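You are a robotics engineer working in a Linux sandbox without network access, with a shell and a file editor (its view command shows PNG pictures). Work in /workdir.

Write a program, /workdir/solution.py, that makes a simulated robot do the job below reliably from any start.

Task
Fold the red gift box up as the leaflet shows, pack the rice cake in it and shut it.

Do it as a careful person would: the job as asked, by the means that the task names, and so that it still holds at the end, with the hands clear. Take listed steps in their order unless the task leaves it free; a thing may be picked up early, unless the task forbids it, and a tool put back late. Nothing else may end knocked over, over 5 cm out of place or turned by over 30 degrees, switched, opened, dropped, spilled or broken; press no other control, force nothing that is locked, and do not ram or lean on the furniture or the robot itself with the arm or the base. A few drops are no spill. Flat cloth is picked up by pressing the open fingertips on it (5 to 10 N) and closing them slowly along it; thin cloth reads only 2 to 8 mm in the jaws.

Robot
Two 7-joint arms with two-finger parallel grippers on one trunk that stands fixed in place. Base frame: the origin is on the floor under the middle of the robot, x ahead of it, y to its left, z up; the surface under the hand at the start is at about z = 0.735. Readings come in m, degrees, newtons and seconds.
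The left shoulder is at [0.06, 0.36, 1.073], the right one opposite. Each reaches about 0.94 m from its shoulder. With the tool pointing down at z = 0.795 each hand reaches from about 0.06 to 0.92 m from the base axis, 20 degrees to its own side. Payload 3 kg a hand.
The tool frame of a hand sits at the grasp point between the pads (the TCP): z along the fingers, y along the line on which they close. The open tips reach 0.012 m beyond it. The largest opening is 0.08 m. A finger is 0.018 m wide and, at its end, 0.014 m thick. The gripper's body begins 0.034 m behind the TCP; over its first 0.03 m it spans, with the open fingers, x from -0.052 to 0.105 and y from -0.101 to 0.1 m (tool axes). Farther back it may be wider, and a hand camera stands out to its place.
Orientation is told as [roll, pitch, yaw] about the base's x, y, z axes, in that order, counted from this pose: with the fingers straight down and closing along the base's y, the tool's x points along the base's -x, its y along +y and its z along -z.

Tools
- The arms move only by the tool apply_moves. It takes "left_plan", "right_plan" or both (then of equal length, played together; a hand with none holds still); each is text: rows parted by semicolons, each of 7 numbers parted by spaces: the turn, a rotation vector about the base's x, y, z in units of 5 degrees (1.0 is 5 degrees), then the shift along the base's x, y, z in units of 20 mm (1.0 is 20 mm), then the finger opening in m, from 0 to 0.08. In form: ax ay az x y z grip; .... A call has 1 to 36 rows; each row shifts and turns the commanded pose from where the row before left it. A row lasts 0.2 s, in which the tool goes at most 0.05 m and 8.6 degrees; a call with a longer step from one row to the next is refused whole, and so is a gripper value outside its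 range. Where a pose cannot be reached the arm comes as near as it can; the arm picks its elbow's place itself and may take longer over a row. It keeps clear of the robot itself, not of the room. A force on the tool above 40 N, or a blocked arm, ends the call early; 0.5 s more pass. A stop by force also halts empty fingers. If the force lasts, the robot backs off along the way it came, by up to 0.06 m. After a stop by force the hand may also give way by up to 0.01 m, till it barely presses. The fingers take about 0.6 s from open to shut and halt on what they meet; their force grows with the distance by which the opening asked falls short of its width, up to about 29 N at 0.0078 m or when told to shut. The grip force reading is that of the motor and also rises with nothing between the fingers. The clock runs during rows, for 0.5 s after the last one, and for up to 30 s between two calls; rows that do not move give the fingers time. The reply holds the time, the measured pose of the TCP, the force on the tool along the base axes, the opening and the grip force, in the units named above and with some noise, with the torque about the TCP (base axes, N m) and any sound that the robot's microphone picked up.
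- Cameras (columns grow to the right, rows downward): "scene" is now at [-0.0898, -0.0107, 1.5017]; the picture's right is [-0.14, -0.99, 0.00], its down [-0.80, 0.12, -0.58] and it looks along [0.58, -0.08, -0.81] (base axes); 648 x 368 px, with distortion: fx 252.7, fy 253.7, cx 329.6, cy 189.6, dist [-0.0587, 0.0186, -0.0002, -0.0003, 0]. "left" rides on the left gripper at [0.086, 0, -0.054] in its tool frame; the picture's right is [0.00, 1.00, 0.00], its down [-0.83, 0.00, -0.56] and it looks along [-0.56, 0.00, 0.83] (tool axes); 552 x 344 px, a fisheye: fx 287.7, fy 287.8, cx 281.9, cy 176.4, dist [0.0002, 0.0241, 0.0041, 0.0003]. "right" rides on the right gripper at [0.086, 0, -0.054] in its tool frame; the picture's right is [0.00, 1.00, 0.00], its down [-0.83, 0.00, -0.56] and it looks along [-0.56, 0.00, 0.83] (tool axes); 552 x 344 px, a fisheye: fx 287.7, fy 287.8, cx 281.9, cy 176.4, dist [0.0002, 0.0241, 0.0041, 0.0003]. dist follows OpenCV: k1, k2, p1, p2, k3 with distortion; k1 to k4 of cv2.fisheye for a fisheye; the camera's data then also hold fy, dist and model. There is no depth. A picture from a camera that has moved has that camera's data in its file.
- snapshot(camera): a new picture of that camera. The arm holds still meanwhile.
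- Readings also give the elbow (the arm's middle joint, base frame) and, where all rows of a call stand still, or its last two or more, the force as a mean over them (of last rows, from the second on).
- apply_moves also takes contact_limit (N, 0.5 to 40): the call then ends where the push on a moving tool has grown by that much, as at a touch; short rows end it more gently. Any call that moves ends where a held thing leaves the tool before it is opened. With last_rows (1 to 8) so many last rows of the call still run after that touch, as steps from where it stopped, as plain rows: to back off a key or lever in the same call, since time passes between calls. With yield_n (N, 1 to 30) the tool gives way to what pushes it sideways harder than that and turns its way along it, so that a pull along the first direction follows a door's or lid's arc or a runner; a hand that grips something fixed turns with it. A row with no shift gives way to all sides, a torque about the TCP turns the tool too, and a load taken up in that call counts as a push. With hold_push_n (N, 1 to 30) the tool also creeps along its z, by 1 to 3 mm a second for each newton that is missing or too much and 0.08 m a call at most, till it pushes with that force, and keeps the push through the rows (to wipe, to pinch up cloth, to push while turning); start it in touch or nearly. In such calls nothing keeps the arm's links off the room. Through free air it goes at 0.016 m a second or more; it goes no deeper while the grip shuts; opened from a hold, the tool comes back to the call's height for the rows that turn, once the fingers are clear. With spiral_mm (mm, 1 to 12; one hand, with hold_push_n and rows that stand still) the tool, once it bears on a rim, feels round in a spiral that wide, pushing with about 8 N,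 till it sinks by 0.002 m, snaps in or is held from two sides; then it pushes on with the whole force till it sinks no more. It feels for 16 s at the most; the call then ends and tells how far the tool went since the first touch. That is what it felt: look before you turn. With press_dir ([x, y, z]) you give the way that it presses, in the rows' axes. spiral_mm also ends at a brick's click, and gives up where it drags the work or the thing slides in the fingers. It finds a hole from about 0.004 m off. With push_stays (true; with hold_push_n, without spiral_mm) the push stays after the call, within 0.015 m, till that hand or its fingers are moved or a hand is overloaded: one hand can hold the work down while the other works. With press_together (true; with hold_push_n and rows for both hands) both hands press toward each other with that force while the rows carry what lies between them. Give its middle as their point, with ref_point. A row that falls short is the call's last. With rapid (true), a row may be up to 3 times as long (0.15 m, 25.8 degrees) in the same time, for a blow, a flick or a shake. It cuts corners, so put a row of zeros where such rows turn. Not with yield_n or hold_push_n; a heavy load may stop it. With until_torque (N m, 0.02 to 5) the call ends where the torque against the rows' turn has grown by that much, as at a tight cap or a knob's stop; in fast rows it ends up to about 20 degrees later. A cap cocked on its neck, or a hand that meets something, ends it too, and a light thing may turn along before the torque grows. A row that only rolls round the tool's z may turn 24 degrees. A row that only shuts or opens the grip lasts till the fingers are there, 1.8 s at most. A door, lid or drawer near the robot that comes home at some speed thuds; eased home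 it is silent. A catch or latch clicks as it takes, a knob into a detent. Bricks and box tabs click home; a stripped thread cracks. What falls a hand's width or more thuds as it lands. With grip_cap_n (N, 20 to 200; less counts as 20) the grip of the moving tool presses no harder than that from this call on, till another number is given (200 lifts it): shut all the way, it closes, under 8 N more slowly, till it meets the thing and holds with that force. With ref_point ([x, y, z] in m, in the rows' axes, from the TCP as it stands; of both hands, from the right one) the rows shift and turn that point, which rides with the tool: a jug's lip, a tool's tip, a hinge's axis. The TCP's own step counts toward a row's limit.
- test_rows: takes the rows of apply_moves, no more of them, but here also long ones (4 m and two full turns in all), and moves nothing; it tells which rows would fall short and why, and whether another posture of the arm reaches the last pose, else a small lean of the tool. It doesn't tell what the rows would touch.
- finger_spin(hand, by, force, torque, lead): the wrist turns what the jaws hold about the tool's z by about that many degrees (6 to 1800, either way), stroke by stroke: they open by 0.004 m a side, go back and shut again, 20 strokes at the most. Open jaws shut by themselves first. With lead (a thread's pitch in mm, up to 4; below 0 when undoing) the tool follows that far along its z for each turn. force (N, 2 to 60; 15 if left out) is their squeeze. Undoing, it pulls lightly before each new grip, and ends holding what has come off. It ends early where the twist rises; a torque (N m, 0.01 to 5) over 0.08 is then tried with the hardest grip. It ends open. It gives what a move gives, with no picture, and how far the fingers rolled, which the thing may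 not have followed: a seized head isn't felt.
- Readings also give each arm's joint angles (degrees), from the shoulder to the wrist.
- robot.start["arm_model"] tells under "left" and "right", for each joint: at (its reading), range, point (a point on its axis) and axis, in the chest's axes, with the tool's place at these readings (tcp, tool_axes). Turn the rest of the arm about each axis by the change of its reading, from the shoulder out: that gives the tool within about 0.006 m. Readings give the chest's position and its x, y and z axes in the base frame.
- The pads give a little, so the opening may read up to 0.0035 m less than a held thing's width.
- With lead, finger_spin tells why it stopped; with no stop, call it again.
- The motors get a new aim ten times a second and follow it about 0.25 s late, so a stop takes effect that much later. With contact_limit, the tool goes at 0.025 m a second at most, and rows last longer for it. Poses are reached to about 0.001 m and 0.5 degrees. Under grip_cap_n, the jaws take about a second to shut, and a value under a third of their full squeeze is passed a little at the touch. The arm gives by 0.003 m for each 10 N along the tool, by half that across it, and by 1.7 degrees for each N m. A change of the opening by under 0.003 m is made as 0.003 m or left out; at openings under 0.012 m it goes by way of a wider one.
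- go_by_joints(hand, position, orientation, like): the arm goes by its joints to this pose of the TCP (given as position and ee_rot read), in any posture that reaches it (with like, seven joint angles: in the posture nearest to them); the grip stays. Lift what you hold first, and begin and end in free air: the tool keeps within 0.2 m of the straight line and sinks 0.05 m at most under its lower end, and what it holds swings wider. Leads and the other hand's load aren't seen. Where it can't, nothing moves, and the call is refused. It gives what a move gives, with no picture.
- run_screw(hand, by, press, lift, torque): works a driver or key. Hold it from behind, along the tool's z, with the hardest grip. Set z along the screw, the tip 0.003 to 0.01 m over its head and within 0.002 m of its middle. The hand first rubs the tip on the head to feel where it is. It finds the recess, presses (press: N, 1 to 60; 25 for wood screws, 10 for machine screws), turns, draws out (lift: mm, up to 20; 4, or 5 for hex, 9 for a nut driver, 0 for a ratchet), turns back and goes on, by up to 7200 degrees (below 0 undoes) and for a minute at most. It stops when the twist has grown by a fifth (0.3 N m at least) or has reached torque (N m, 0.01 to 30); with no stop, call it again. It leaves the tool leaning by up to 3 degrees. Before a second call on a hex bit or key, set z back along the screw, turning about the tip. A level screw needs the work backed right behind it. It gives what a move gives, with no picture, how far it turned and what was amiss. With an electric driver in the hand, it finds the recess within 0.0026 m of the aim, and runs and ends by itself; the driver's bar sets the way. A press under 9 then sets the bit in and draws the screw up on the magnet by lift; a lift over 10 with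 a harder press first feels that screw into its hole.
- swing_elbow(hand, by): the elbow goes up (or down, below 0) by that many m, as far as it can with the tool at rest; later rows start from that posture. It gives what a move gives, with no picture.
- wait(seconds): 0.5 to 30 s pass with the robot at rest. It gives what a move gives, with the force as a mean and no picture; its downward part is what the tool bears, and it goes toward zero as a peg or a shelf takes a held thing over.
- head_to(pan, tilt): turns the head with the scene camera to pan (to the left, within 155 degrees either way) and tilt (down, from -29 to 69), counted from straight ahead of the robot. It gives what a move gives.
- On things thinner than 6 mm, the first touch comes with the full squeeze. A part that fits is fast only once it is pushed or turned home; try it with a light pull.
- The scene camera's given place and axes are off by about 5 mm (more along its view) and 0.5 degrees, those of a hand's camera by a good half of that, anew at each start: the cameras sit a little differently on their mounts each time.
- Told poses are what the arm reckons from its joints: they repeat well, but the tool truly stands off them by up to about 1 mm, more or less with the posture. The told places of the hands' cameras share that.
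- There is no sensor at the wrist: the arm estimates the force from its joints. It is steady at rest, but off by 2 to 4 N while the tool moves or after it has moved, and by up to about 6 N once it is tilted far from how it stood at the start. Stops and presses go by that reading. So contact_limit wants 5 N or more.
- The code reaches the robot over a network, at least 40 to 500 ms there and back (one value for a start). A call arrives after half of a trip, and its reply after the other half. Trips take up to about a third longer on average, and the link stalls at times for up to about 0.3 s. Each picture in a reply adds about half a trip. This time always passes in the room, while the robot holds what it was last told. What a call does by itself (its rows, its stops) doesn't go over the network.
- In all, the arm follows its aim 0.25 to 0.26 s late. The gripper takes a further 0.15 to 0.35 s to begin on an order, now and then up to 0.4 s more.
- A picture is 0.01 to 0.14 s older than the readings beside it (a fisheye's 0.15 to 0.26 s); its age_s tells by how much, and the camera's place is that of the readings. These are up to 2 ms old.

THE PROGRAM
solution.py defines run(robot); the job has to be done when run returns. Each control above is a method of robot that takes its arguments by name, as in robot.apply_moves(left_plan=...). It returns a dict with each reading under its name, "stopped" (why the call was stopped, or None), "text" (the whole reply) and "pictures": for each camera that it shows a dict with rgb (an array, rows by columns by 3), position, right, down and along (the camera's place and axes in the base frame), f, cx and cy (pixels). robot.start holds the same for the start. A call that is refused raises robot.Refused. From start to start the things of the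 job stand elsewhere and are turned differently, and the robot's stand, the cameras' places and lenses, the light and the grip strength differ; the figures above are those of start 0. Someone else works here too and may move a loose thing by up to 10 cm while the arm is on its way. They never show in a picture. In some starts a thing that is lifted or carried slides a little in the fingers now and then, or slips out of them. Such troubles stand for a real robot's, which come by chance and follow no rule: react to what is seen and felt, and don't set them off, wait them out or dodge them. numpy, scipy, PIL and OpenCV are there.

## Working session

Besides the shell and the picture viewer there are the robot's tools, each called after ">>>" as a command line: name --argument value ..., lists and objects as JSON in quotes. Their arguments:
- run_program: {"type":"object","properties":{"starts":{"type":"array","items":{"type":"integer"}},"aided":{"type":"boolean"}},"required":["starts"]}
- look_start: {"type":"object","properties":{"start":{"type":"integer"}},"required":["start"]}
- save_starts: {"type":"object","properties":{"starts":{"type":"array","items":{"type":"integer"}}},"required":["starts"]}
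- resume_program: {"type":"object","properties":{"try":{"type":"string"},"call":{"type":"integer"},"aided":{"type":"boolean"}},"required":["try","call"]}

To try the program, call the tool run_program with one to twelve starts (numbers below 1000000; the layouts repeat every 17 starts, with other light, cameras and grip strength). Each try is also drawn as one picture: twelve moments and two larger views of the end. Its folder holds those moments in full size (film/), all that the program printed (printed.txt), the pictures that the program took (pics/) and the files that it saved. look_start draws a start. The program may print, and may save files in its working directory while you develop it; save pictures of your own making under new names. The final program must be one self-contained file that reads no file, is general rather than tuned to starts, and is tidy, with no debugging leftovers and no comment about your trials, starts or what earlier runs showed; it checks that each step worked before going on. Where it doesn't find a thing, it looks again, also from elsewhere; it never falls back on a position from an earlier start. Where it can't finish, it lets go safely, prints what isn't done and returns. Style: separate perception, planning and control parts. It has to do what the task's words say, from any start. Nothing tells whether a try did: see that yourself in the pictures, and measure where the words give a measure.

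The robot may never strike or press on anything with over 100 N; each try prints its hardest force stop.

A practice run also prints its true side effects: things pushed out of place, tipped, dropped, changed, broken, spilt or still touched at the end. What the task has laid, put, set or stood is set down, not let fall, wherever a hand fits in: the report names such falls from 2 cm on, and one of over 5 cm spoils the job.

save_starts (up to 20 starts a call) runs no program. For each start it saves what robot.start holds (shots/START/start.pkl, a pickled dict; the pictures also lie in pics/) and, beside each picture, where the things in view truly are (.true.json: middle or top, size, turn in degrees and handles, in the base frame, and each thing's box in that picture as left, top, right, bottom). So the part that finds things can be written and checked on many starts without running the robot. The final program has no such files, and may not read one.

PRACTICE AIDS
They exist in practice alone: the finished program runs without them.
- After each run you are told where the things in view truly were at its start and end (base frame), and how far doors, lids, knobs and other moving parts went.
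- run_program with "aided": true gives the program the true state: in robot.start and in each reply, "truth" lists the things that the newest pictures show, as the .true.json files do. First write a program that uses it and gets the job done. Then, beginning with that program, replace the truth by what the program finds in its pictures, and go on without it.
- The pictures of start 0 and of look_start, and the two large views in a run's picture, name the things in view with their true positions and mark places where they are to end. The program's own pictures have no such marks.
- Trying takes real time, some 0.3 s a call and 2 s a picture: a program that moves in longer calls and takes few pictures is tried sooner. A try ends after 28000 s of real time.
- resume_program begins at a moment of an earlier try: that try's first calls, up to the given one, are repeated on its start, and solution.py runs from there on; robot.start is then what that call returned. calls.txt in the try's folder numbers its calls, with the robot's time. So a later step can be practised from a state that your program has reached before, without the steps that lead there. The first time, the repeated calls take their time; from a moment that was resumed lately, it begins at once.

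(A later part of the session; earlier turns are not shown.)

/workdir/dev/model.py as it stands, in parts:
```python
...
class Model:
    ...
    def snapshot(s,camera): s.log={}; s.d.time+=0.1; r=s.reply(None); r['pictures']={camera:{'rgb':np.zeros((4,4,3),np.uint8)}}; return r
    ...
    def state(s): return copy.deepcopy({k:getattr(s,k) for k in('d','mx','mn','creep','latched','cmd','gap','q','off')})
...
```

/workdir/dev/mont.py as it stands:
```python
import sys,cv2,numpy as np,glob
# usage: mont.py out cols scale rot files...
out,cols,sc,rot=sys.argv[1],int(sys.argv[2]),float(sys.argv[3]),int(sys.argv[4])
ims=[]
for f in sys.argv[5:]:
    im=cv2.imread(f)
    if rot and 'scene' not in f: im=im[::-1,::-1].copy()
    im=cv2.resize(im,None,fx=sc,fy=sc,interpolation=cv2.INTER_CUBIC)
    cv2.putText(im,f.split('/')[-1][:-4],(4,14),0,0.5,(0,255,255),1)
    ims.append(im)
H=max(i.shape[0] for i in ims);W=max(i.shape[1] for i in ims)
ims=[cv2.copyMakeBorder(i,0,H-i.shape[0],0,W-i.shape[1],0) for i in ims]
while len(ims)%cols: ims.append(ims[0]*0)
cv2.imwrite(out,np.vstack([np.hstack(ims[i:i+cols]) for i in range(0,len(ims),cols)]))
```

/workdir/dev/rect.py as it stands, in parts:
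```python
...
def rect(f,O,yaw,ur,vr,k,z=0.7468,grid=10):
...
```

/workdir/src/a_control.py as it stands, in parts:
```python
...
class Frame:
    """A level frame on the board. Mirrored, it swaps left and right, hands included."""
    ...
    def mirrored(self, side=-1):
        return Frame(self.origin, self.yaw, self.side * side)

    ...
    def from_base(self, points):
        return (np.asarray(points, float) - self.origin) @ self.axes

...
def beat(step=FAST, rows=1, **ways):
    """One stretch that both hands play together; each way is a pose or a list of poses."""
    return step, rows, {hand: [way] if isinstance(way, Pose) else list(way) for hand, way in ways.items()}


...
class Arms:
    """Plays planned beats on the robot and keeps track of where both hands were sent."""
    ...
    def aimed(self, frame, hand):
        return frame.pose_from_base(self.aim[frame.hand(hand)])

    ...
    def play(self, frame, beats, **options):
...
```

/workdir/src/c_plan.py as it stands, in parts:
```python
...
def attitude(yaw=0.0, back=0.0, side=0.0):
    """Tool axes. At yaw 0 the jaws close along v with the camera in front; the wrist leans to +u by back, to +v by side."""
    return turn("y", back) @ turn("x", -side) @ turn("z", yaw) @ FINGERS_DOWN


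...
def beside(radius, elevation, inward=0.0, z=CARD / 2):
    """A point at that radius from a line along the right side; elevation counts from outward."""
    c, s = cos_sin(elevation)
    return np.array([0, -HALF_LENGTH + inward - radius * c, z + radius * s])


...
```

View /workdir/dev/a.png

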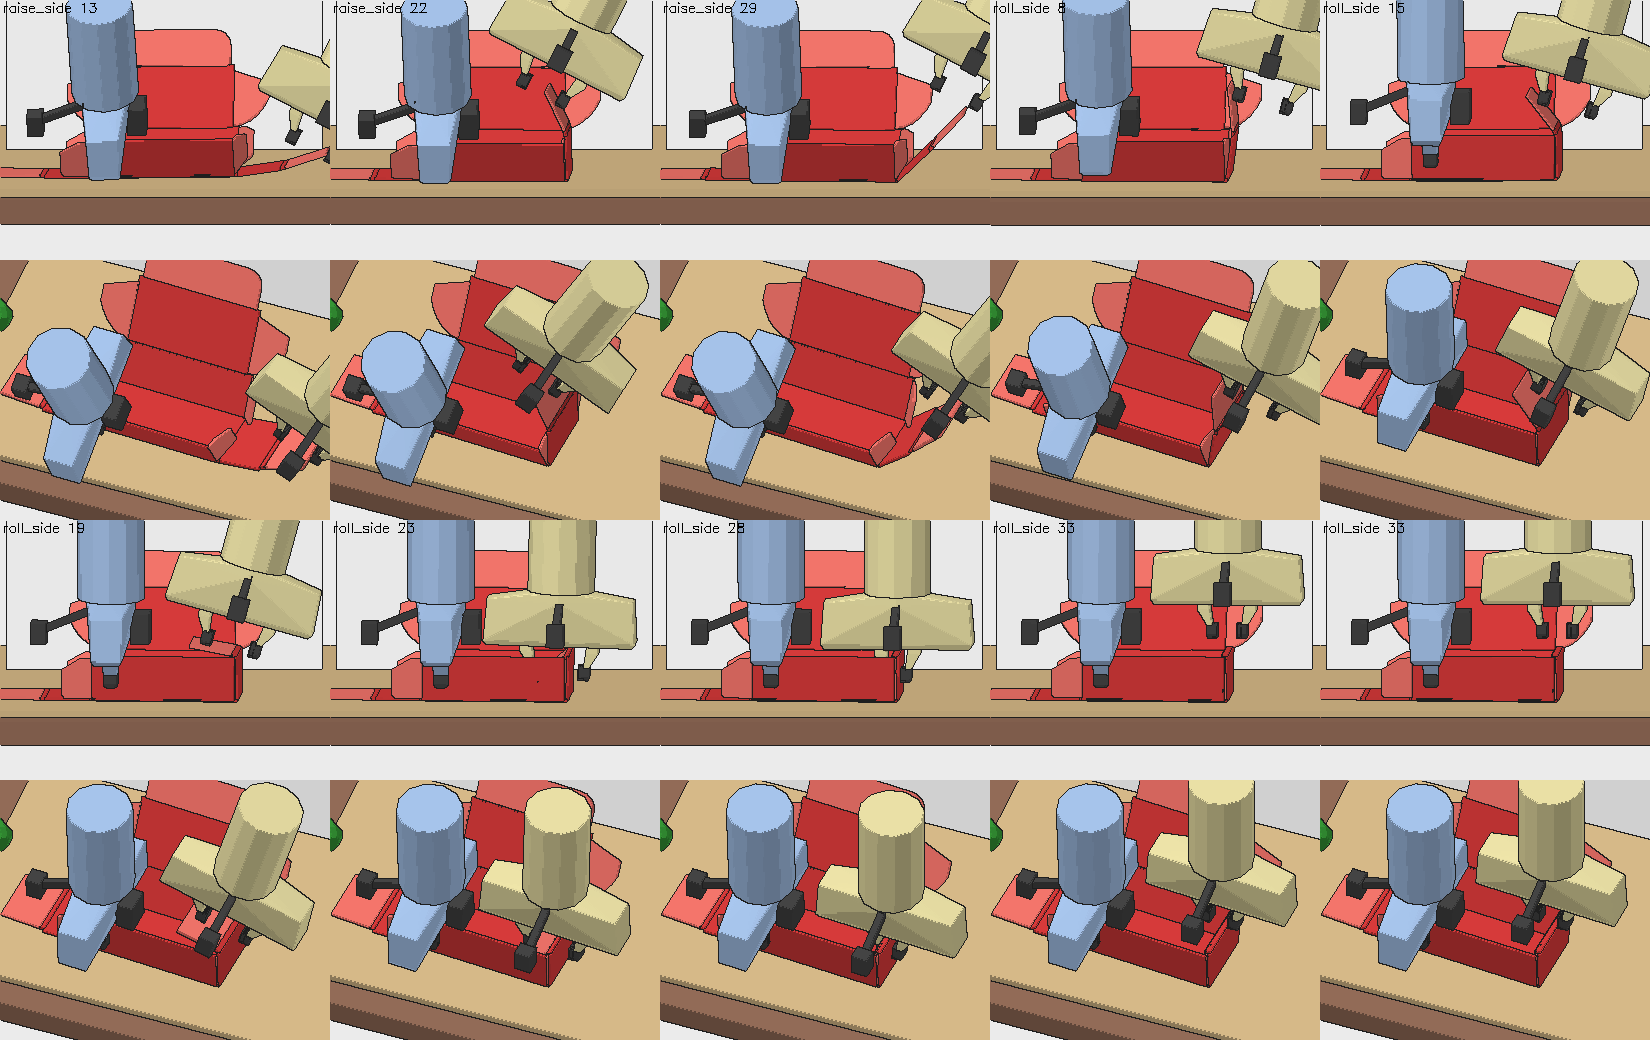

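```bash
cd /workdir; cat > dev/real.py <<'EOF'

# ---- development driver ----
import json
np.set_printoptions(precision=0,suppress=True,linewidth=200)
LONG={'F':'front wall','B':'back wall','Lid':'lid','T':'tuck flap'}
for n,w in (('l','left'),('r','right')):
    LONG.update({n+'fe':w+' front ear',n+'be':w+' back ear',n+'w':w+' lid wing',n+'o':w+' outer wall',n+'t':w+' wall top',n+'i':w+' inner wall'})
SH={'red gift box '+v:k for k,v in LONG.items()}
class Spy:
    def __init__(s,robot):
        s.robot=robot; s.start=robot.start; s.Refused=robot.Refused; s.n=RESUME['n'] if RESUME else 0; s.things={}; s.notes=[]; s.see(robot.start); s.last=robot.start
    def see(s,r):
        for t in r.get('truth',[]): s.things[t['name']]=t
    def __getattr__(s,name):
        def call(**k):
            r=getattr(s.robot,name)(**k); s.n+=1; s.see(r); s.last=r
            for l in r['text'].split('\n'):
                key=l.split(':')[0]
                if not(key.startswith(('left_','right_','chest','head','time_s','stopped','stops so')) or 'allow a turn' in key): s.notes.append(l[:230])
            open('log.jsonl','a').write(json.dumps({'n':s.n,'call':name,**{k:v for k,v in r.items() if k not in('pictures','arm_model')}},default=lambda a:a.tolist())+'\n')
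            return r
        return call
    def frame(s):
        b=s.things['red gift box']; return Frame((b['centre'][0]*1000,b['centre'][1]*1000,744),b['yaw']+90)
    def line(s,f):
        g=s.frame(); A={SH[k]:t['now'] for k,t in s.things.items() if k in SH}
        return 'd%s y%.0f t%d | %s'%(f.from_base(g.origin)[:2],g.yaw-f.yaw,s.things['red gift box']['tilt'],' '.join('%s=%.0f'%(k,A[k]) for k in LONG if abs(A.get(k,0))>2.5))
class T:
    def __init__(s,robot):
        s.r=Spy(robot); s.a=Arms(s.r)
        if RESUME:
            s.f=Frame(*RESUME['f']); s.f0=Frame(*RESUME['f0']); s.a.aim={h:Pose(np.array(p),np.array(R),g) for h,(p,R,g) in RESUME['aim'].items()}
        else: s.f0=s.f=s.r.frame()
    def now(s,f): return {h:s.a.aimed(f,h) for h in HANDS}
    def loc(s): s.f=s.r.frame(); s.keep()
    def keep(s):
        open('state.jsonl','a').write(json.dumps({'n':s.r.n,'f':[s.f.origin,s.f.yaw],'f0':[s.f0.origin,s.f0.yaw],'aim':s.a.aim},default=lambda a:a.tolist())+'\n')
    def save(s,n): pass
    def sheet(s,*a): pass
    def snap(s,*cams):
        for c in cams or ('scene','left','right'): s.r.snapshot(camera=c)
        s.keep()
    def do(s,plan,*args,side=1,film=None,views=None,each=False,**kw):
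        f=s.f.mirrored(side); beats=plan(s.now(f),*args) if 'now' in plan.__code__.co_varnames[:1] else plan(*args)
        cuts=list(range(len(beats)+1)) if each is True else [0,*(each or []),len(beats)]
        for i,j in zip(cuts,cuts[1:]):
            err=''; s.r.notes=[]
            try: s.a.play(f,beats[i:j],**kw)
            except Trouble as e: err=' TROUBLE '+str(e)[:200]
            R=s.a.reply
            print('%d %s.%d t=%.0f %s | %s %s%s'%(s.r.n,plan.__name__,j-1,R['time_s'],s.r.line(s.f),' '.join('%s%s g%.0f'%(h[0],np.array(R[h+'_force'])@s.f.axes,R[h+'_finger_gap']*1000) for h in HANDS),' '.join(s.r.notes),err)); s.keep()
            if err: s.snap(); raise SystemExit
def run(robot):
    try: script(T(robot))
    except SystemExit: pass
EOF
cat > dev/build.py <<'EOF'
"""build.py exp.py [run call]: solution.py = src + driver + experiment"""
import sys,os,json
s=''.join(open('/workdir/src/'+f).read() for f in sorted(os.listdir('/workdir/src')) if f.endswith('.py'))
if len(sys.argv)>1:
    R=None
    if len(sys.argv)>2: R=[r for r in map(json.loads,open(sys.argv[2]+'/state.jsonl')) if r['n']==int(sys.argv[3])][-1]
    s+='\nRESUME=%r\n'%R+open('/workdir/dev/real.py').read()+open(sys.argv[1]).read()
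compile(s,'s','exec'); open('/workdir/solution.py','w').write(s)
EOF
cat > dev/r1.py <<'EOF'
def script(t):
    t.do(slide_forward,40); t.loc()
    t.do(ease_back_crease,each=[5,6,7]); t.do(fold_front_wall,each=[3]); t.loc(); t.snap(); t.do(fold_back_wall,each=[5,6,8]); t.loc(); t.snap()
    t.do(take_front_wall,62,70); t.loc(); t.snap(); t.do(carry,45,0,0); t.loc()
    t.do(fold_ear,1,62,45,each=[4]); t.snap('right'); t.do(fold_ear,-1,62,35,each=[4]); t.snap()
    t.do(raise_side,each=[3,6]); t.snap()
    t.do(roll_side,62,each=[3,4,5,8]); t.snap()
EOF
python3 dev/build.py dev/r1.py
```

```text
(no output)
```

>>> run_program --starts '[1]' --aided true

```text
start 1: the program ran to its end; ended at 79 s after 44 calls; force stops 0; side effects: gift box front is still touched; picture: runs/018_start1/film.png
truly, at the start (base frame, m): red gift box middle [0.425, -0.085, 0.745], turned -91.0 degrees; rice cake middle [0.563, 0.227, 0.761], turned 50.0 degrees; red gift box inside top [0.429, -0.085, 0.747], turned -91.0 degrees; red gift box right lid wing middle [0.574, -0.195, 0.745], turned to 0.0 degrees (shut 90.0, open 0.0); red gift box right back ear middle [0.499, -0.201, 0.745], turned to 0.0 degrees (shut 90.0, open 0.0); red gift box right wall top middle [0.424, -0.246, 0.745], turned to -0.0 degrees (shut 90.0, open 0.0); red gift box right inner wall middle [0.423, -0.278, 0.745], turned to -0.0 degrees (shut 90.0, open 0.0); red gift box right outer wall middle [0.424, -0.213, 0.745], turned to 0.0 degrees (shut 90.0, open 0.0); red gift box lid middle [0.576, -0.086, 0.745], turned to -0.0 degrees (shut 90.0, open 0.0); gift box leaflet middle [0.789, -0.089, 0.877], turned -91.0 degrees; red gift box back wall middle [0.501, -0.086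, 0.745], turned to -0.0 degrees (shut 90.0, open 0.0); gift box work board middle [0.61, -0.087, 0.739], turned -91.0 degrees; red gift box tuck flap middle [0.646, -0.087, 0.745], turned to -0.0 degrees (shut 90.0, open 0.0); red gift box right front ear middle [0.35, -0.199, 0.745], turned to -0.0 degrees (shut 90.0, open 0.0); red gift box left inner wall middle [0.427, 0.108, 0.745], turned to -0.0 degrees (shut 90.0, open 0.0); red gift box left lid wing middle [0.576, 0.022, 0.745], turned to 0.0 degrees (shut 90.0, open 0.0)
truly, at the end (base frame, m): red gift box middle [0.427, -0.086, 0.746], turned -93.0 degrees; red gift box inside top [0.431, -0.086, 0.747], turned -93.0 degrees; red gift box right inner wall middle [0.422, -0.199, 0.809], turned to 59.3 degrees (shut 90.0, open 0.0); red gift box left front ear middle [0.385, 0.031, 0.774], turned to -0.0 degrees (shut 90.0, open 0.0); red gift box right wall top middle [0.42, -0.225, 0.792], turned to 46.4 degrees (shut 90.0, open 0.0); red gift box front wall middle [0.379, -0.084, 0.775], turned to 86.4 degrees (shut 90.0, open 0.0); red gift box right front ear middle [0.394, -0.182, 0.775], turned to 81.9 degrees (shut 90.0, open 0.0); red gift box right outer wall middle [0.421, -0.205, 0.767], turned to 46.6 degrees (shut 90.0, open 0.0); red gift box right back ear middle [0.469, -0.19, 0.779], turned to 69.3 degrees (shut 90.0, open 0.0); red gift box left outer wall middle [0.434, 0.042, 0.746], turned to 0.8 degrees (shut 90.0, open 0.0); red gift box right lid wing middle [0.527, -0.2, 0.831], turned to -1.3 degrees (shut 90.0, open 0.0); red gift box left wall top middle [0.436, 0.074, 0.747], turned to 0.2 degrees (shut 90.0, open 0.0); red gift box left back ear middle [0.495, 0.025,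 0.769], turned to 0.0 degrees (shut 90.0, open 0.0); red gift box back wall middle [0.49, -0.089, 0.77], turned to 56.1 degrees (shut 90.0, open 0.0); red gift box left inner wall middle [0.437, 0.106, 0.747], turned to 0.5 degrees (shut 90.0, open 0.0); red gift box lid middle [0.532, -0.092, 0.832], turned to -0.1 degrees (shut 90.0, open 0.0)
truly, parts that move: red gift box right lid wing turns from 90 (shut) to 0 (open) degrees: 0 at the start, -1.3 to 0 on the way, -1.3 at the end; red gift box right back ear turns from 90 (shut) to 0 (open) degrees: 0 at the start, -0.2 to 137.3 on the way, 69.3 at the end; red gift box right wall top turns from 90 (shut) to 0 (open) degrees: -0 at the start, -0 to 87.3 on the way, 46.4 at the end; red gift box right inner wall turns from 90 (shut) to 0 (open) degrees: -0 at the start, -0 to 111.4 on the way, 59.3 at the end; red gift box right outer wall turns from 90 (shut) to 0 (open) degrees: 0 at the start, 0 to 96.1 on the way, 46.6 at the end; red gift box lid turns from 90 (shut) to 0 (open) degrees: -0 at the start, -0.1 to 8.3 on the way, -0.1 at the end; red gift box back wall turns from 90 (shut) to 0 (open) degrees: -0 at the start, -0 to 133.5 on the way, 56.1 at the end; red gift box tuck flap turns from 90 (shut) to 0 (open) degrees: -0 at the start, -0 to 3.2 on the way, 1.5 at the end
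-45.   0.] y0 t0 |  | l[-1.  0. -0.] g5 r[-0. -2.  2.] g5 
2 ease_back_crease.4 t=12 d[4. 1.] y0 t3 | B=3 | l[-4.  1. -2.] g24 r[ 3. -3. 19.] g76 
3 ease_back_crease.5 t=14 d[20.  1.] y-1 t48 | F=6 B=48 | l[-3.  0. -0.] g24 r[ 3. -3. 19.] g76 
4 ease_back_crease.6 t=16 d[4. 1.] y0 t2 |  | l[ 1. -0. -0.] g24 r[ 3. -2. 19.] g76 
5 ease_back_crease.8 t=18 d[3. 1.] y0 t0 | B=11 | l[-1.  0. -1.] g24 r[-4. -1. 27.] g76 
6 fold_front_wall.2 t=22 d[7. 1.] y-1 t0 | F=125 B=11 | l[-3. -2.  3.] g24 r[ 1. -1. 26.] g76 
7 fold_front_wall.3 t=24 d[7. 1.] y-1 t0 | F=63 B=11 | l[ 0. -0. -0.] g24 r[ 1. -1. 25.] g76 
11 fold_back_wall.4 t=31 d[0. 0.] y0 t0 | F=63 B=11 | l[-1.  4. 25.] g46 r[ 2. -1.  1.] g76 
12 fold_back_wall.5 t=33 d[-6. -0.] y-1 t0 | F=63 B=22 Lid=4 | l[-2.  5. 26.] g46 r[ 5. -1.  4.] g76 
13 fold_back_wall.7 t=36 d[-5. -0.] y-1 t0 | F=63 B=134 Lid=8 T=3 | l[-3.  4. 26.] g46 r[ 3. -2.  1.] g76 
14 fold_back_wall.8 t=38 d[-4. -0.] y-1 t0 | F=63 B=65 | l[-2.  4. 25.] g46 r[ 2. -0.  2.] g76 
18 take_front_wall.2 t=43 d[-1. -0.] y0 t0 | F=62 B=64 | l[ 0. -0.  1.] g3 r[ 1. -1.  1.] g76 
22 carry.0 t=45 d[45. -1.] y0 t0 | F=62 B=63 | l[-1.  1. -1.] g3 r[ 1. -2.  1.] g76 
23 fold_ear.3 t=49 d[1. 1.] y1 t0 | F=62 B=56 rbe=137 | l[1. 2. 0.] g3 r[ 1. -3.  2.] g40 
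24 fold_ear.5 t=51 d[0. 0.] y0 t0 | F=62 B=56 rbe=69 | l[1. 0. 0.] g3 r[ 1. -3.  1.] g40 
26 fold_ear.3 t=56 d[-1. -0.] y0 t0 | F=62 B=56 rfe=141 rbe=69 | l[-1.  1.  1.] g3 r[ 4. -3.  1.] g40 
27 fold_ear.5 t=58 d[0. 0.] y0 t0 | F=62 B=56 rfe=72 rbe=69 | l[-1.  1.  1.] g3 r[ 3. -2.  1.] g40 
31 raise_side.2 t=62 d[-1.  1.] y0 t6 | F=57 B=56 lo=3 rfe=72 rbe=69 | l[-1. -1. -0.] g3 r[ 2. -1.  1.] g44 
32 raise_side.5 t=65 d[-0.  1.] y0 t0 | F=62 B=56 rfe=103 rbe=100 ro=96 rt=11 ri=9 | l[-2.  2.  0.] g3 r[ 1. -1.  2.] g44 
33 raise_side.6 t=66 d[0. 0.] y0 t0 | F=62 B=56 rfe=72 rbe=69 ro=46 | l[-1.  1.  1.] g3 r[ 4. -1.  0.] g44 
37 roll_side.2 t=70 d[-0.  1.] y0 t0 | F=87 B=56 rfe=89 rbe=87 ro=86 rt=4 ri=4 | l[-0.  0.  1.] g3 r[ 1. -2.  1.] g52 
38 roll_side.3 t=73 d[1. 0.] y0 t0 | F=87 B=56 rfe=90 rbe=90 ro=90 rt=82 ri=12 | l[-1.  2.  1.] g3 r[ 4. -3.  3.] g52 
39 roll_side.4 t=74 d[ 0. -1.] y0 t0 | F=86 B=56 rfe=89 rbe=89 ro=90 rt=87 ri=53 | l[-1. -1.  1.] g3 r[0. 0. 4.] g53 
40 roll_side.7 t=77 d[0. 0.] y0 t0 | F=87 B=56 rfe=90 rbe=90 ro=90 rt=69 ri=111 | l[ 0.  2. -0.] g3 r[ 4. -2.  1.] g9 
41 roll_side.9 t=78 d[0. 0.] y0 t0 | F=86 B=56 rfe=82 rbe=69 ro=48 rt=46 ri=59 | l[ 0.  2. -0.] g3 r[2. 1. 1.] g26
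```

```bash
cd /workdir; ls runs/018_start1/pics | grep png | tr '\n' ' '; python3 - <<'EOF'
import json
for l in open('runs/018_start1/log.jsonl'):
    r=json.loads(l)
    if r['n'] in (39,40):
        print(r['text'][-700:] if r['n']==40 else '')
        for t in r['truth']:
            if 'right' in t['name'] or t['name'].endswith('box'): print({k:v for k,v in t.items() if k in('name','centre','pivot','now','handles')})
EOF
cd runs/018_start1/pics; python3 ../../../dev/mont.py /workdir/dev/a.png 3 0.9 0 008_scene.png 009_left.png 010_right.png 015_scene.png 016_left.png 017_right.png 028_scene.png 029_left.png 030_right.png 042_scene.png 043_left.png 044_right.png
```

```text
000_left.png 000_right.png 000_scene.png 012_scene.png 013_left.png 014_right.png 021_scene.png 022_left.png 023_right.png 025_scene.png 026_left.png 027_right.png 032_right.png 036_scene.png 037_left.png 038_right.png 043_scene.png 044_left.png 045_right.png 053_scene.png 054_left.png 055_right.png 
{'name': 'red gift box', 'centre': [0.427, -0.087, 0.746]}
{'name': 'red gift box right inner wall', 'centre': [0.424, -0.16, 0.783], 'handles': [[0.424, -0.146, 0.767]], 'pivot': [0.423, -0.178, 0.805], 'now': 53.2}
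{'name': 'red gift box right outer wall', 'centre': [0.423, -0.185, 0.775], 'pivot': [0.422, -0.185, 0.746], 'now': 89.7}
{'name': 'red gift box right wall top', 'centre': [0.423, -0.181, 0.805], 'pivot': [0.423, -0.185, 0.805], 'now': 87.3}
{'name': 'red gift box right front ear', 'centre': [0.395, -0.18, 0.775], 'handles': [[0.409, -0.181, 0.772]], 'pivot': [0.374, -0.179, 0.776], 'now': 89.4}
{'name': 'red gift box right back ear', 'centre': [0.468, -0.184, 0.78], 'handles': [[0.454, -0.183, 0.785]], 'pivot': [0.486, -0.185, 0.771], 'now': 89.2}
{'name': 'red gift box right lid wing', 'centre': [0.527, -0.2, 0.831], 'handles': [[0.532, -0.221, 0.838]], 'pivot': [0.527, -0.179, 0.83], 'now': -1.3}
rque: [-0.02, 0.16, -0.14]
left_finger_gap: 0.0029
left_grip_force: 40.7
left_joint angles: [1.4, 35.5, 41.5, 133.2, -58.7, 28.9, -1.7]
left_elbow: [0.2919, 0.2991, 1.2941]
right_position: [0.4212, -0.1808, 0.7788]
right_ee_rot: [-0.1, -0.1, -3.1]
right_force: [3.5, -1.8, 1.1]
right_mean force: [3.07, -1.64, 1.14]
right_ft_torque: [0.05, 0.54, 0.05]
right_finger_gap: 0.0091
right_grip_force: 40.7
right_joint angles: [47.4, 18.1, -15.3, 152.6, 25.3, 10.8, 11.0]
right_elbow: [0.1942, -0.2469, 1.349]
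right joints allow a turn about the tool's z of: [30.0, -290.0]
chest position: [0.0001, -0.0001, 1.073]
chest axes: [[1.0, 0.0, 0.0], [0.0, 1.0, 0.0], [0.0, 0.0, 1.0]]
head pan, tilt: [12.2, 53.3]
{'name': 'red gift box', 'centre': [0.427, -0.086, 0.746]}
{'name': 'red gift box right inner wall', 'centre': [0.422, -0.178, 0.778], 'handles': [[0.422, -0.178, 0.757]], 'pivot': [0.422, -0.178, 0.807], 'now': 111.4}
{'name': 'red gift box right outer wall', 'centre': [0.422, -0.184, 0.775], 'pivot': [0.422, -0.184, 0.745], 'now': 90.0}
{'name': 'red gift box right wall top', 'centre': [0.422, -0.181, 0.806], 'pivot': [0.422, -0.184, 0.804], 'now': 68.7}
{'name': 'red gift box right front ear', 'centre': [0.394, -0.18, 0.774], 'handles': [[0.408, -0.18, 0.772]], 'pivot': [0.374, -0.178, 0.776], 'now': 89.5}
{'name': 'red gift box right back ear', 'centre': [0.467, -0.184, 0.78], 'handles': [[0.453, -0.183, 0.785]], 'pivot': [0.485, -0.184, 0.771], 'now': 89.5}
{'name': 'red gift box right lid wing', 'centre': [0.526, -0.2, 0.831], 'handles': [[0.53, -0.221, 0.838]], 'pivot': [0.526, -0.179, 0.83], 'now': -1.3}[ WARN:0@0.011] global loadsave.cpp:275 findDecoder imread_('008_scene.png'): can't open/read file: check file path/integrity
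Traceback (most recent call last):
  File "/workdir/runs/018_start1/pics/../../../dev/mont.py", line 8, in <module>
    im=cv2.resize(im,None,fx=sc,fy=sc,interpolation=cv2.INTER_CUBIC)
cv2.error: OpenCV(4.12.0) /io/opencv/modules/imgproc/src/resize.cpp:4208: error: (-215:Assertion failed) !ssize.empty() in function 'resize'
```

View /workdir/dev/a.png

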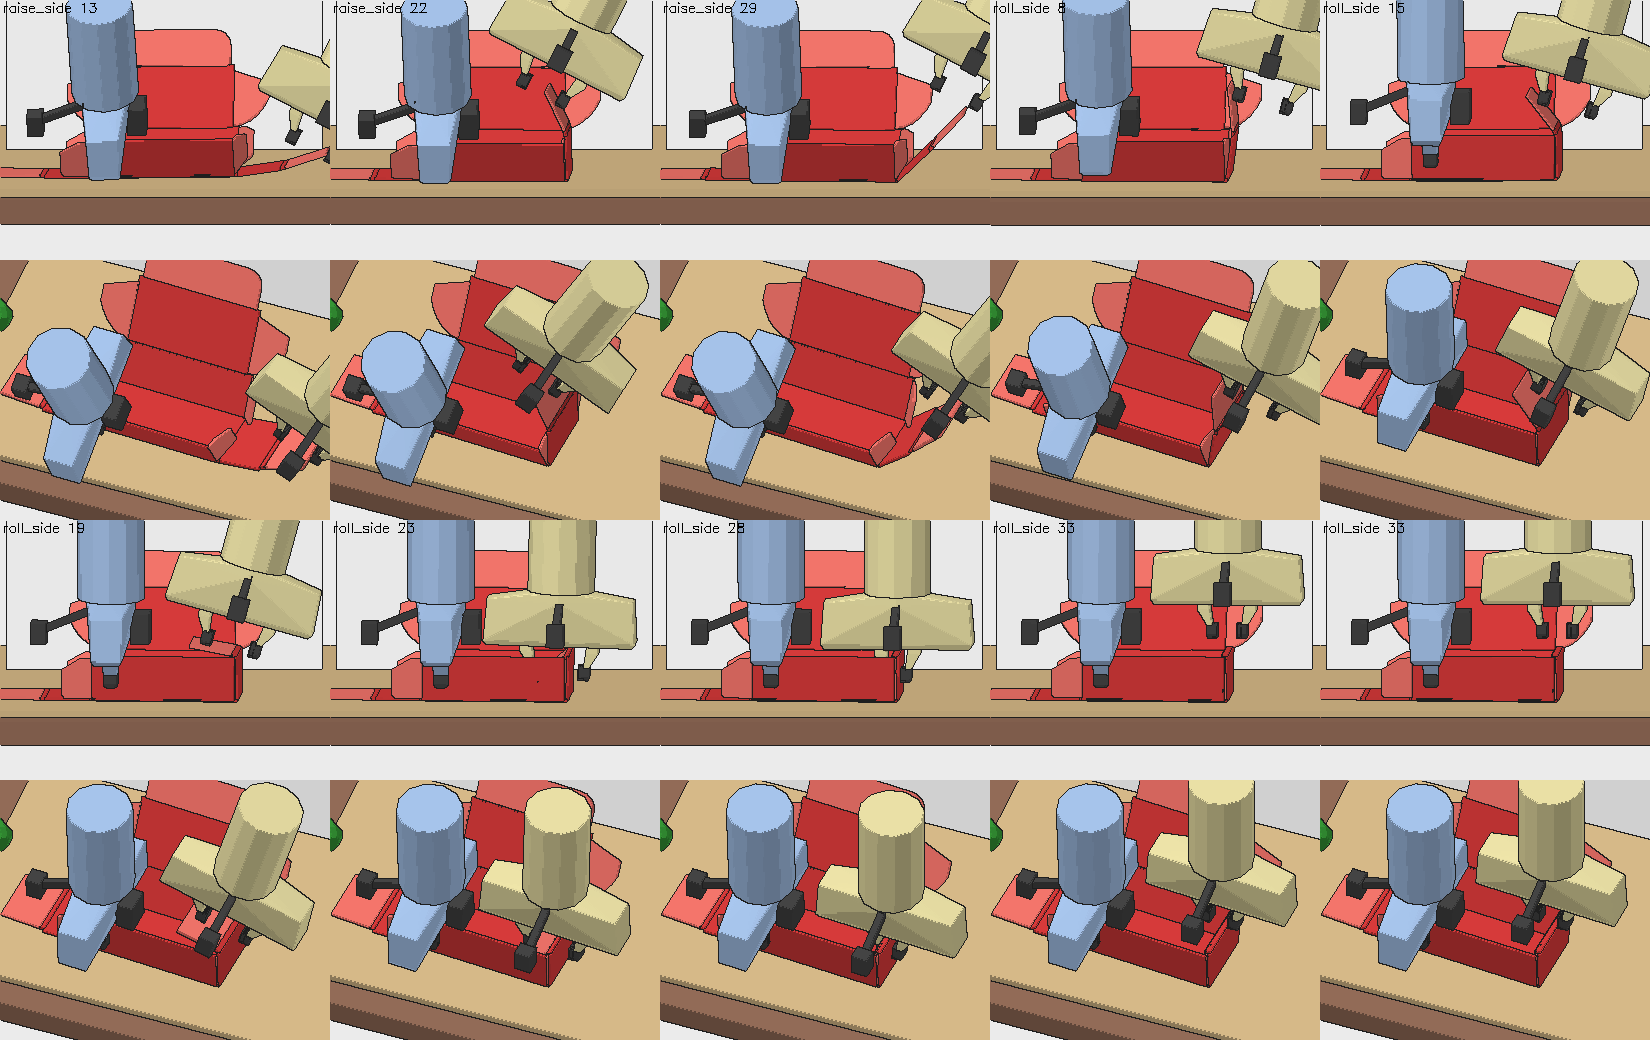

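```bash
cd /workdir; tail -12 runs/018_start1/calls.txt | cut -c1-100; cd runs/018_start1/pics; python3 ../../../dev/mont.py /workdir/dev/a.png 3 0.9 0 021_scene.png 022_left.png 023_right.png 036_scene.png 037_left.png 038_right.png 053_scene.png 054_left.png 055_right.png
```

```text
33 66.5 s apply_moves
34 66.7 s snapshot
35 66.9 s snapshot
36 67.1 s snapshot
37 70.3 s apply_moves
38 72.8 s apply_moves
39 74.0 s apply_moves
40 76.7 s apply_moves
41 78.5 s apply_moves
42 78.7 s snapshot
43 78.9 s snapshot
44 79.1 s snapshot
```

View /workdir/dev/a.png

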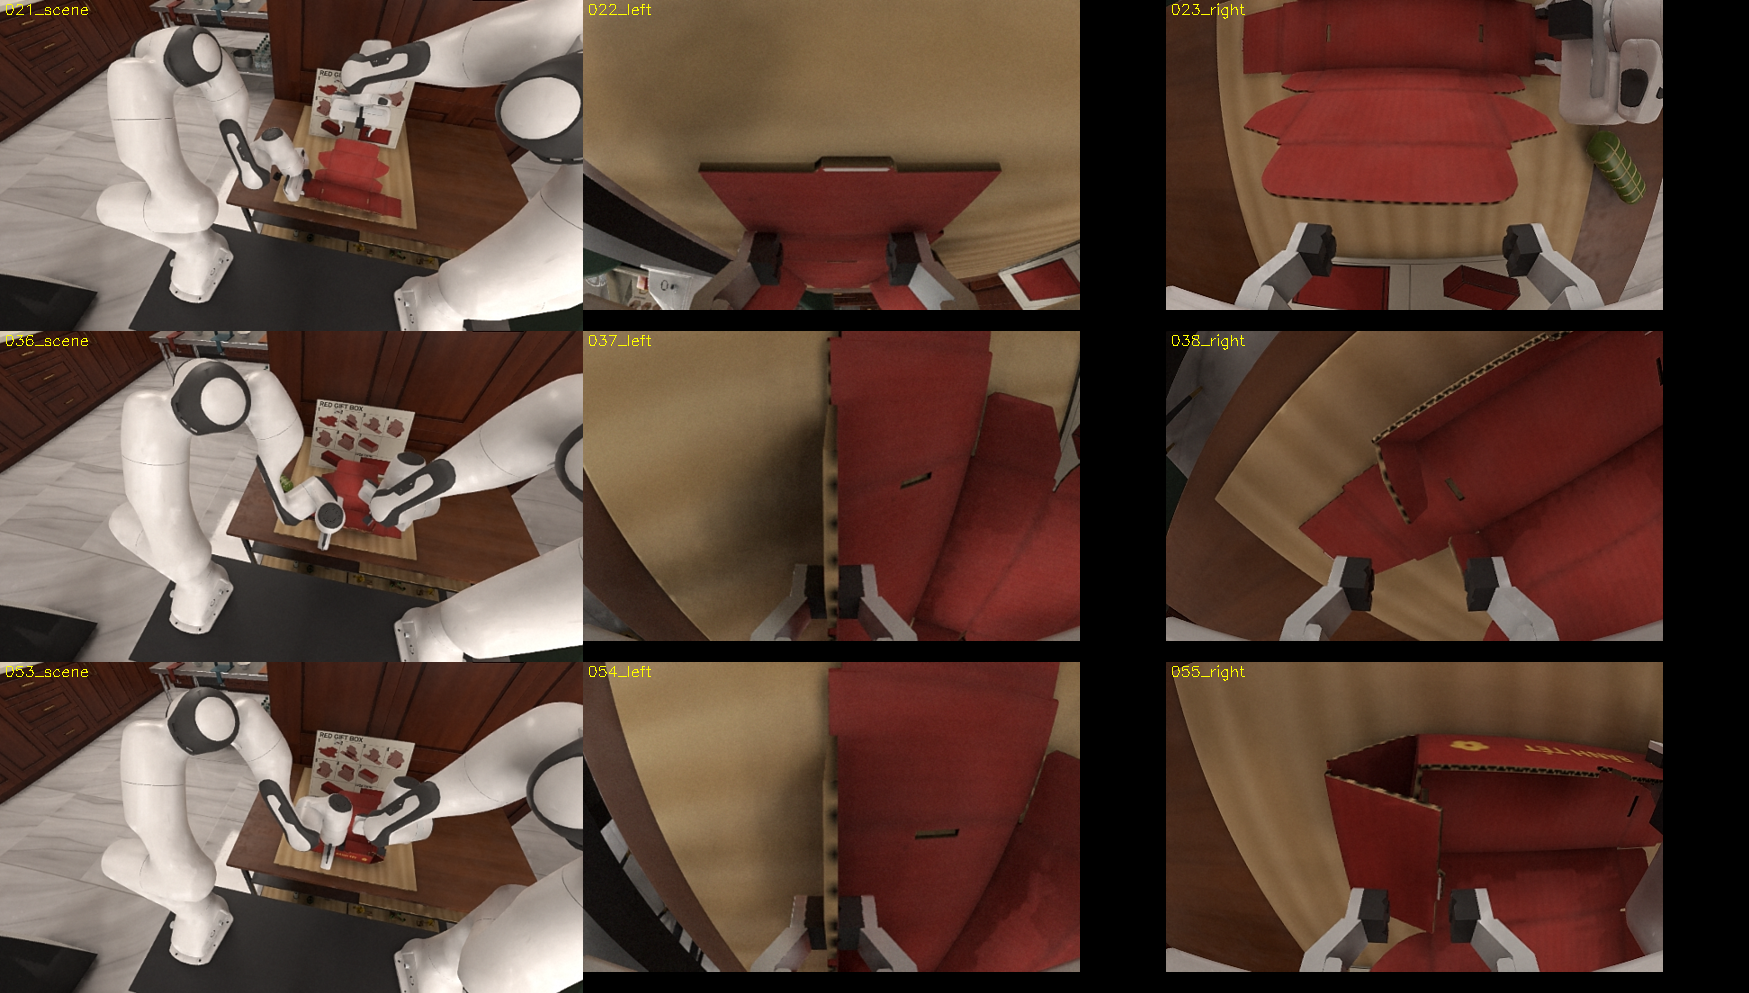

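```bash
cd /workdir
cat > dev/r2.py <<'EOF'
def jaws(inward, z, side, gap): return put((0, 0, TIP), beside(0, 0, inward, z), attitude(side=side), gap)
def ex():
    return [beat(FOLD, right=jaws(3.4, 21, 0, 24), rows=2), beat(right=jaws(3.4, 21, 0, 14)), beat(right=jaws(3.4, 21, 0, 0)),
            beat(2,right=jaws(3.4, 17, 0, 0)), beat(2,right=jaws(3.4, 13, 0, 0)), beat(right=jaws(3.4, 13, 0, 12)),beat(2,right=jaws(3.4, 10, 0, 12)), beat(right=jaws(3.4, 10, 0, 0)),
            beat(right=jaws(3.4, 21, 0, 0)), beat(right=jaws(3.4, 21, 0, 26))]
def script(t):
    t.do(ex,each=True); t.snap('right')
EOF
python3 dev/build.py dev/r2.py runs/018_start1 39
```

```text
(no output)
```

>>> resume_program --try "runs/018_start1" --call 39 --aided true

```text
start 1: the program ran to its end; ended at 84 s after 10 calls; force stops 1, the hardest at 40 N; side effects: gift box front is still touched; gift box right inner is still touched; gift box right roll is still touched; picture: runs/019_start1/film.png
truly, at the start (base frame, m): red gift box middle [0.425, -0.085, 0.745], turned -91.0 degrees; rice cake middle [0.563, 0.227, 0.761], turned 50.0 degrees; red gift box inside top [0.429, -0.085, 0.747], turned -91.0 degrees; red gift box right lid wing middle [0.574, -0.195, 0.745], turned to 0.0 degrees (shut 90.0, open 0.0); red gift box right back ear middle [0.499, -0.201, 0.745], turned to 0.0 degrees (shut 90.0, open 0.0); red gift box right wall top middle [0.424, -0.246, 0.745], turned to -0.0 degrees (shut 90.0, open 0.0); red gift box right inner wall middle [0.423, -0.278, 0.745], turned to -0.0 degrees (shut 90.0, open 0.0); red gift box right outer wall middle [0.424, -0.213, 0.745], turned to 0.0 degrees (shut 90.0, open 0.0); red gift box lid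 middle [0.576, -0.086, 0.745], turned to -0.0 degrees (shut 90.0, open 0.0); gift box leaflet middle [0.789, -0.089, 0.877], turned -91.0 degrees; red gift box back wall middle [0.501, -0.086, 0.745], turned to -0.0 degrees (shut 90.0, open 0.0); gift box work board middle [0.61, -0.087, 0.739], turned -91.0 degrees; red gift box tuck flap middle [0.646, -0.087, 0.745], turned to -0.0 degrees (shut 90.0, open 0.0); red gift box right front ear middle [0.35, -0.199, 0.745], turned to -0.0 degrees (shut 90.0, open 0.0); red gift box left inner wall middle [0.427, 0.108, 0.745], turned to -0.0 degrees (shut 90.0, open 0.0); red gift box left lid wing middle [0.576, 0.022, 0.745], turned to 0.0 degrees (shut 90.0, open 0.0)
truly, at the end (base frame, m): red gift box middle [0.427, -0.086, 0.746], turned -93.0 degrees; rice cake middle [0.563, 0.228, 0.761], turned 50.0 degrees; red gift box inside top [0.431, -0.086, 0.747], turned -93.0 degrees; red gift box right outer wall middle [0.422, -0.184, 0.775], turned to 89.7 degrees (shut 90.0, open 0.0); red gift box right inner wall middle [0.423, -0.177, 0.778], turned to 106.4 degrees (shut 90.0, open 0.0); red gift box right front ear middle [0.395, -0.18, 0.775], turned to 89.4 degrees (shut 90.0, open 0.0); red gift box right wall top middle [0.423, -0.181, 0.806], turned to 70.6 degrees (shut 90.0, open 0.0); red gift box left front ear middle [0.385, 0.031, 0.774], turned to -0.0 degrees (shut 90.0, open 0.0); red gift box right back ear middle [0.468, -0.184, 0.78], turned to 89.2 degrees (shut 90.0, open 0.0); red gift box front wall middle [0.379, -0.084, 0.775], turned to 86.5 degrees (shut 90.0, open 0.0); red gift box left outer wall middle [0.434, 0.042, 0.746], turned to 0.7 degrees (shut 90.0, open 0.0);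 red gift box left wall top middle [0.436, 0.075, 0.746], turned to 0.2 degrees (shut 90.0, open 0.0); red gift box back wall middle [0.491, -0.089, 0.77], turned to 55.9 degrees (shut 90.0, open 0.0); red gift box left back ear middle [0.495, 0.026, 0.769], turned to 0.0 degrees (shut 90.0, open 0.0); red gift box left inner wall middle [0.437, 0.106, 0.747], turned to 0.5 degrees (shut 90.0, open 0.0); red gift box lid middle [0.532, -0.092, 0.831], turned to -0.1 degrees (shut 90.0, open 0.0)
truly, parts that move: red gift box right lid wing turns from 90 (shut) to 0 (open) degrees: 0 at the start, -1.3 to 0 on the way, -1.3 at the end; red gift box right back ear turns from 90 (shut) to 0 (open) degrees: 0 at the start, -0.2 to 137.3 on the way, 89.2 at the end; red gift box right wall top turns from 90 (shut) to 0 (open) degrees: -0 at the start, -0 to 87.3 on the way, 70.6 at the end; red gift box right inner wall turns from 90 (shut) to 0 (open) degrees: -0 at the start, -0 to 111.4 on the way, 106.4 at the end; red gift box right outer wall turns from 90 (shut) to 0 (open) degrees: 0 at the start, 0 to 96.1 on the way, 89.7 at the end; red gift box lid turns from 90 (shut) to 0 (open) degrees: -0 at the start, -0.1 to 8.3 on the way, -0.1 at the end; red gift box back wall turns from 90 (shut) to 0 (open) degrees: -0 at the start, -0 to 133.5 on the way, 55.9 at the end; red gift box tuck flap turns from 90 (shut) to 0 (open) degrees: -0 at the start, -0 to 3.2 on the way, 1.5 at the end
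40 ex.0 t=75 d[ 0. -2.] y0 t0 | F=86 B=56 rfe=89 rbe=89 ro=89 rt=87 ri=78 | l[-1. -4.  1.] g3 r[2. 4. 0.] g25 
41 ex.1 t=76 d[ 0. -2.] y0 t0 | F=86 B=56 rfe=89 rbe=89 ro=89 rt=73 ri=100 | l[ 0. -4.  1.] g3 r[1. 4. 0.] g14 
42 ex.2 t=78 d[0. 0.] y0 t0 | F=87 B=56 rfe=90 rbe=90 ro=90 rt=69 ri=111 | l[-1. -1.  0.] g3 r[2. 0. 0.] g9 
43 ex.3 t=79 d[0. 0.] y0 t0 | F=87 B=56 rfe=90 rbe=90 ro=90 rt=69 ri=111 | l[ 1. -1. -3.] g3 r[-0. -2. 10.] g9 
44 ex.4 t=80 d[0. 0.] y0 t0 | F=87 B=56 rfe=90 rbe=90 ro=90 rt=69 ri=111 | l[ 1.  1. -1.] g3 r[-4. -4. 25.] g9 
45 ex.5 t=82 d[0. 0.] y0 t0 | F=86 B=56 rfe=89 rbe=89 ro=90 rt=70 ri=106 | l[-1. -1.  0.] g3 r[ 1. -0.  1.] g12 
46 ex.6 t=83 d[0. 0.] y0 t0 | F=86 B=56 rfe=89 rbe=89 ro=90 rt=71 ri=106 | l[-0. -0. -1.] g3 r[2. 1. 2.] g12  TROUBLE stopped in row 2 (right hand): the force on the tool passed its limit at 40 N (the readings are from after the stop); the commanded pose is now the measured one
```

```bash
cd /workdir; python3 - <<'EOF'
import sys; sys.path.insert(0,'dev')
from rect import *
import json
L={r['n']:r for r in map(json.loads,open('runs/018_start1/log.jsonl'))}
def O(n):
    b=[t for t in L[n]['truth'] if t['name']=='red gift box'][0]; return b['centre'],b['yaw']+90
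o,y=O(43); a=rect('runs/018_start1/pics/054_left',o,y,(-25,25),(80,110),12,grid=5)
o,y=O(29); b=rect('runs/018_start1/pics/037_left',o,y,(-25,25),(80,110),12,grid=5)
c=cv2.resize(cv2.imread('runs/018_start1/pics/022_left.png')[150:220,230:370],None,fx=5,fy=5,interpolation=cv2.INTER_CUBIC)
d=cv2.resize(cv2.imread('runs/018_start1/pics/055_right.png')[215:265,260:400],None,fx=5,fy=5,interpolation=cv2.INTER_CUBIC)
cv2.imwrite('dev/a.png',np.hstack([a,b,np.vstack([c,d])]))
EOF
```

```text
(no output)
```

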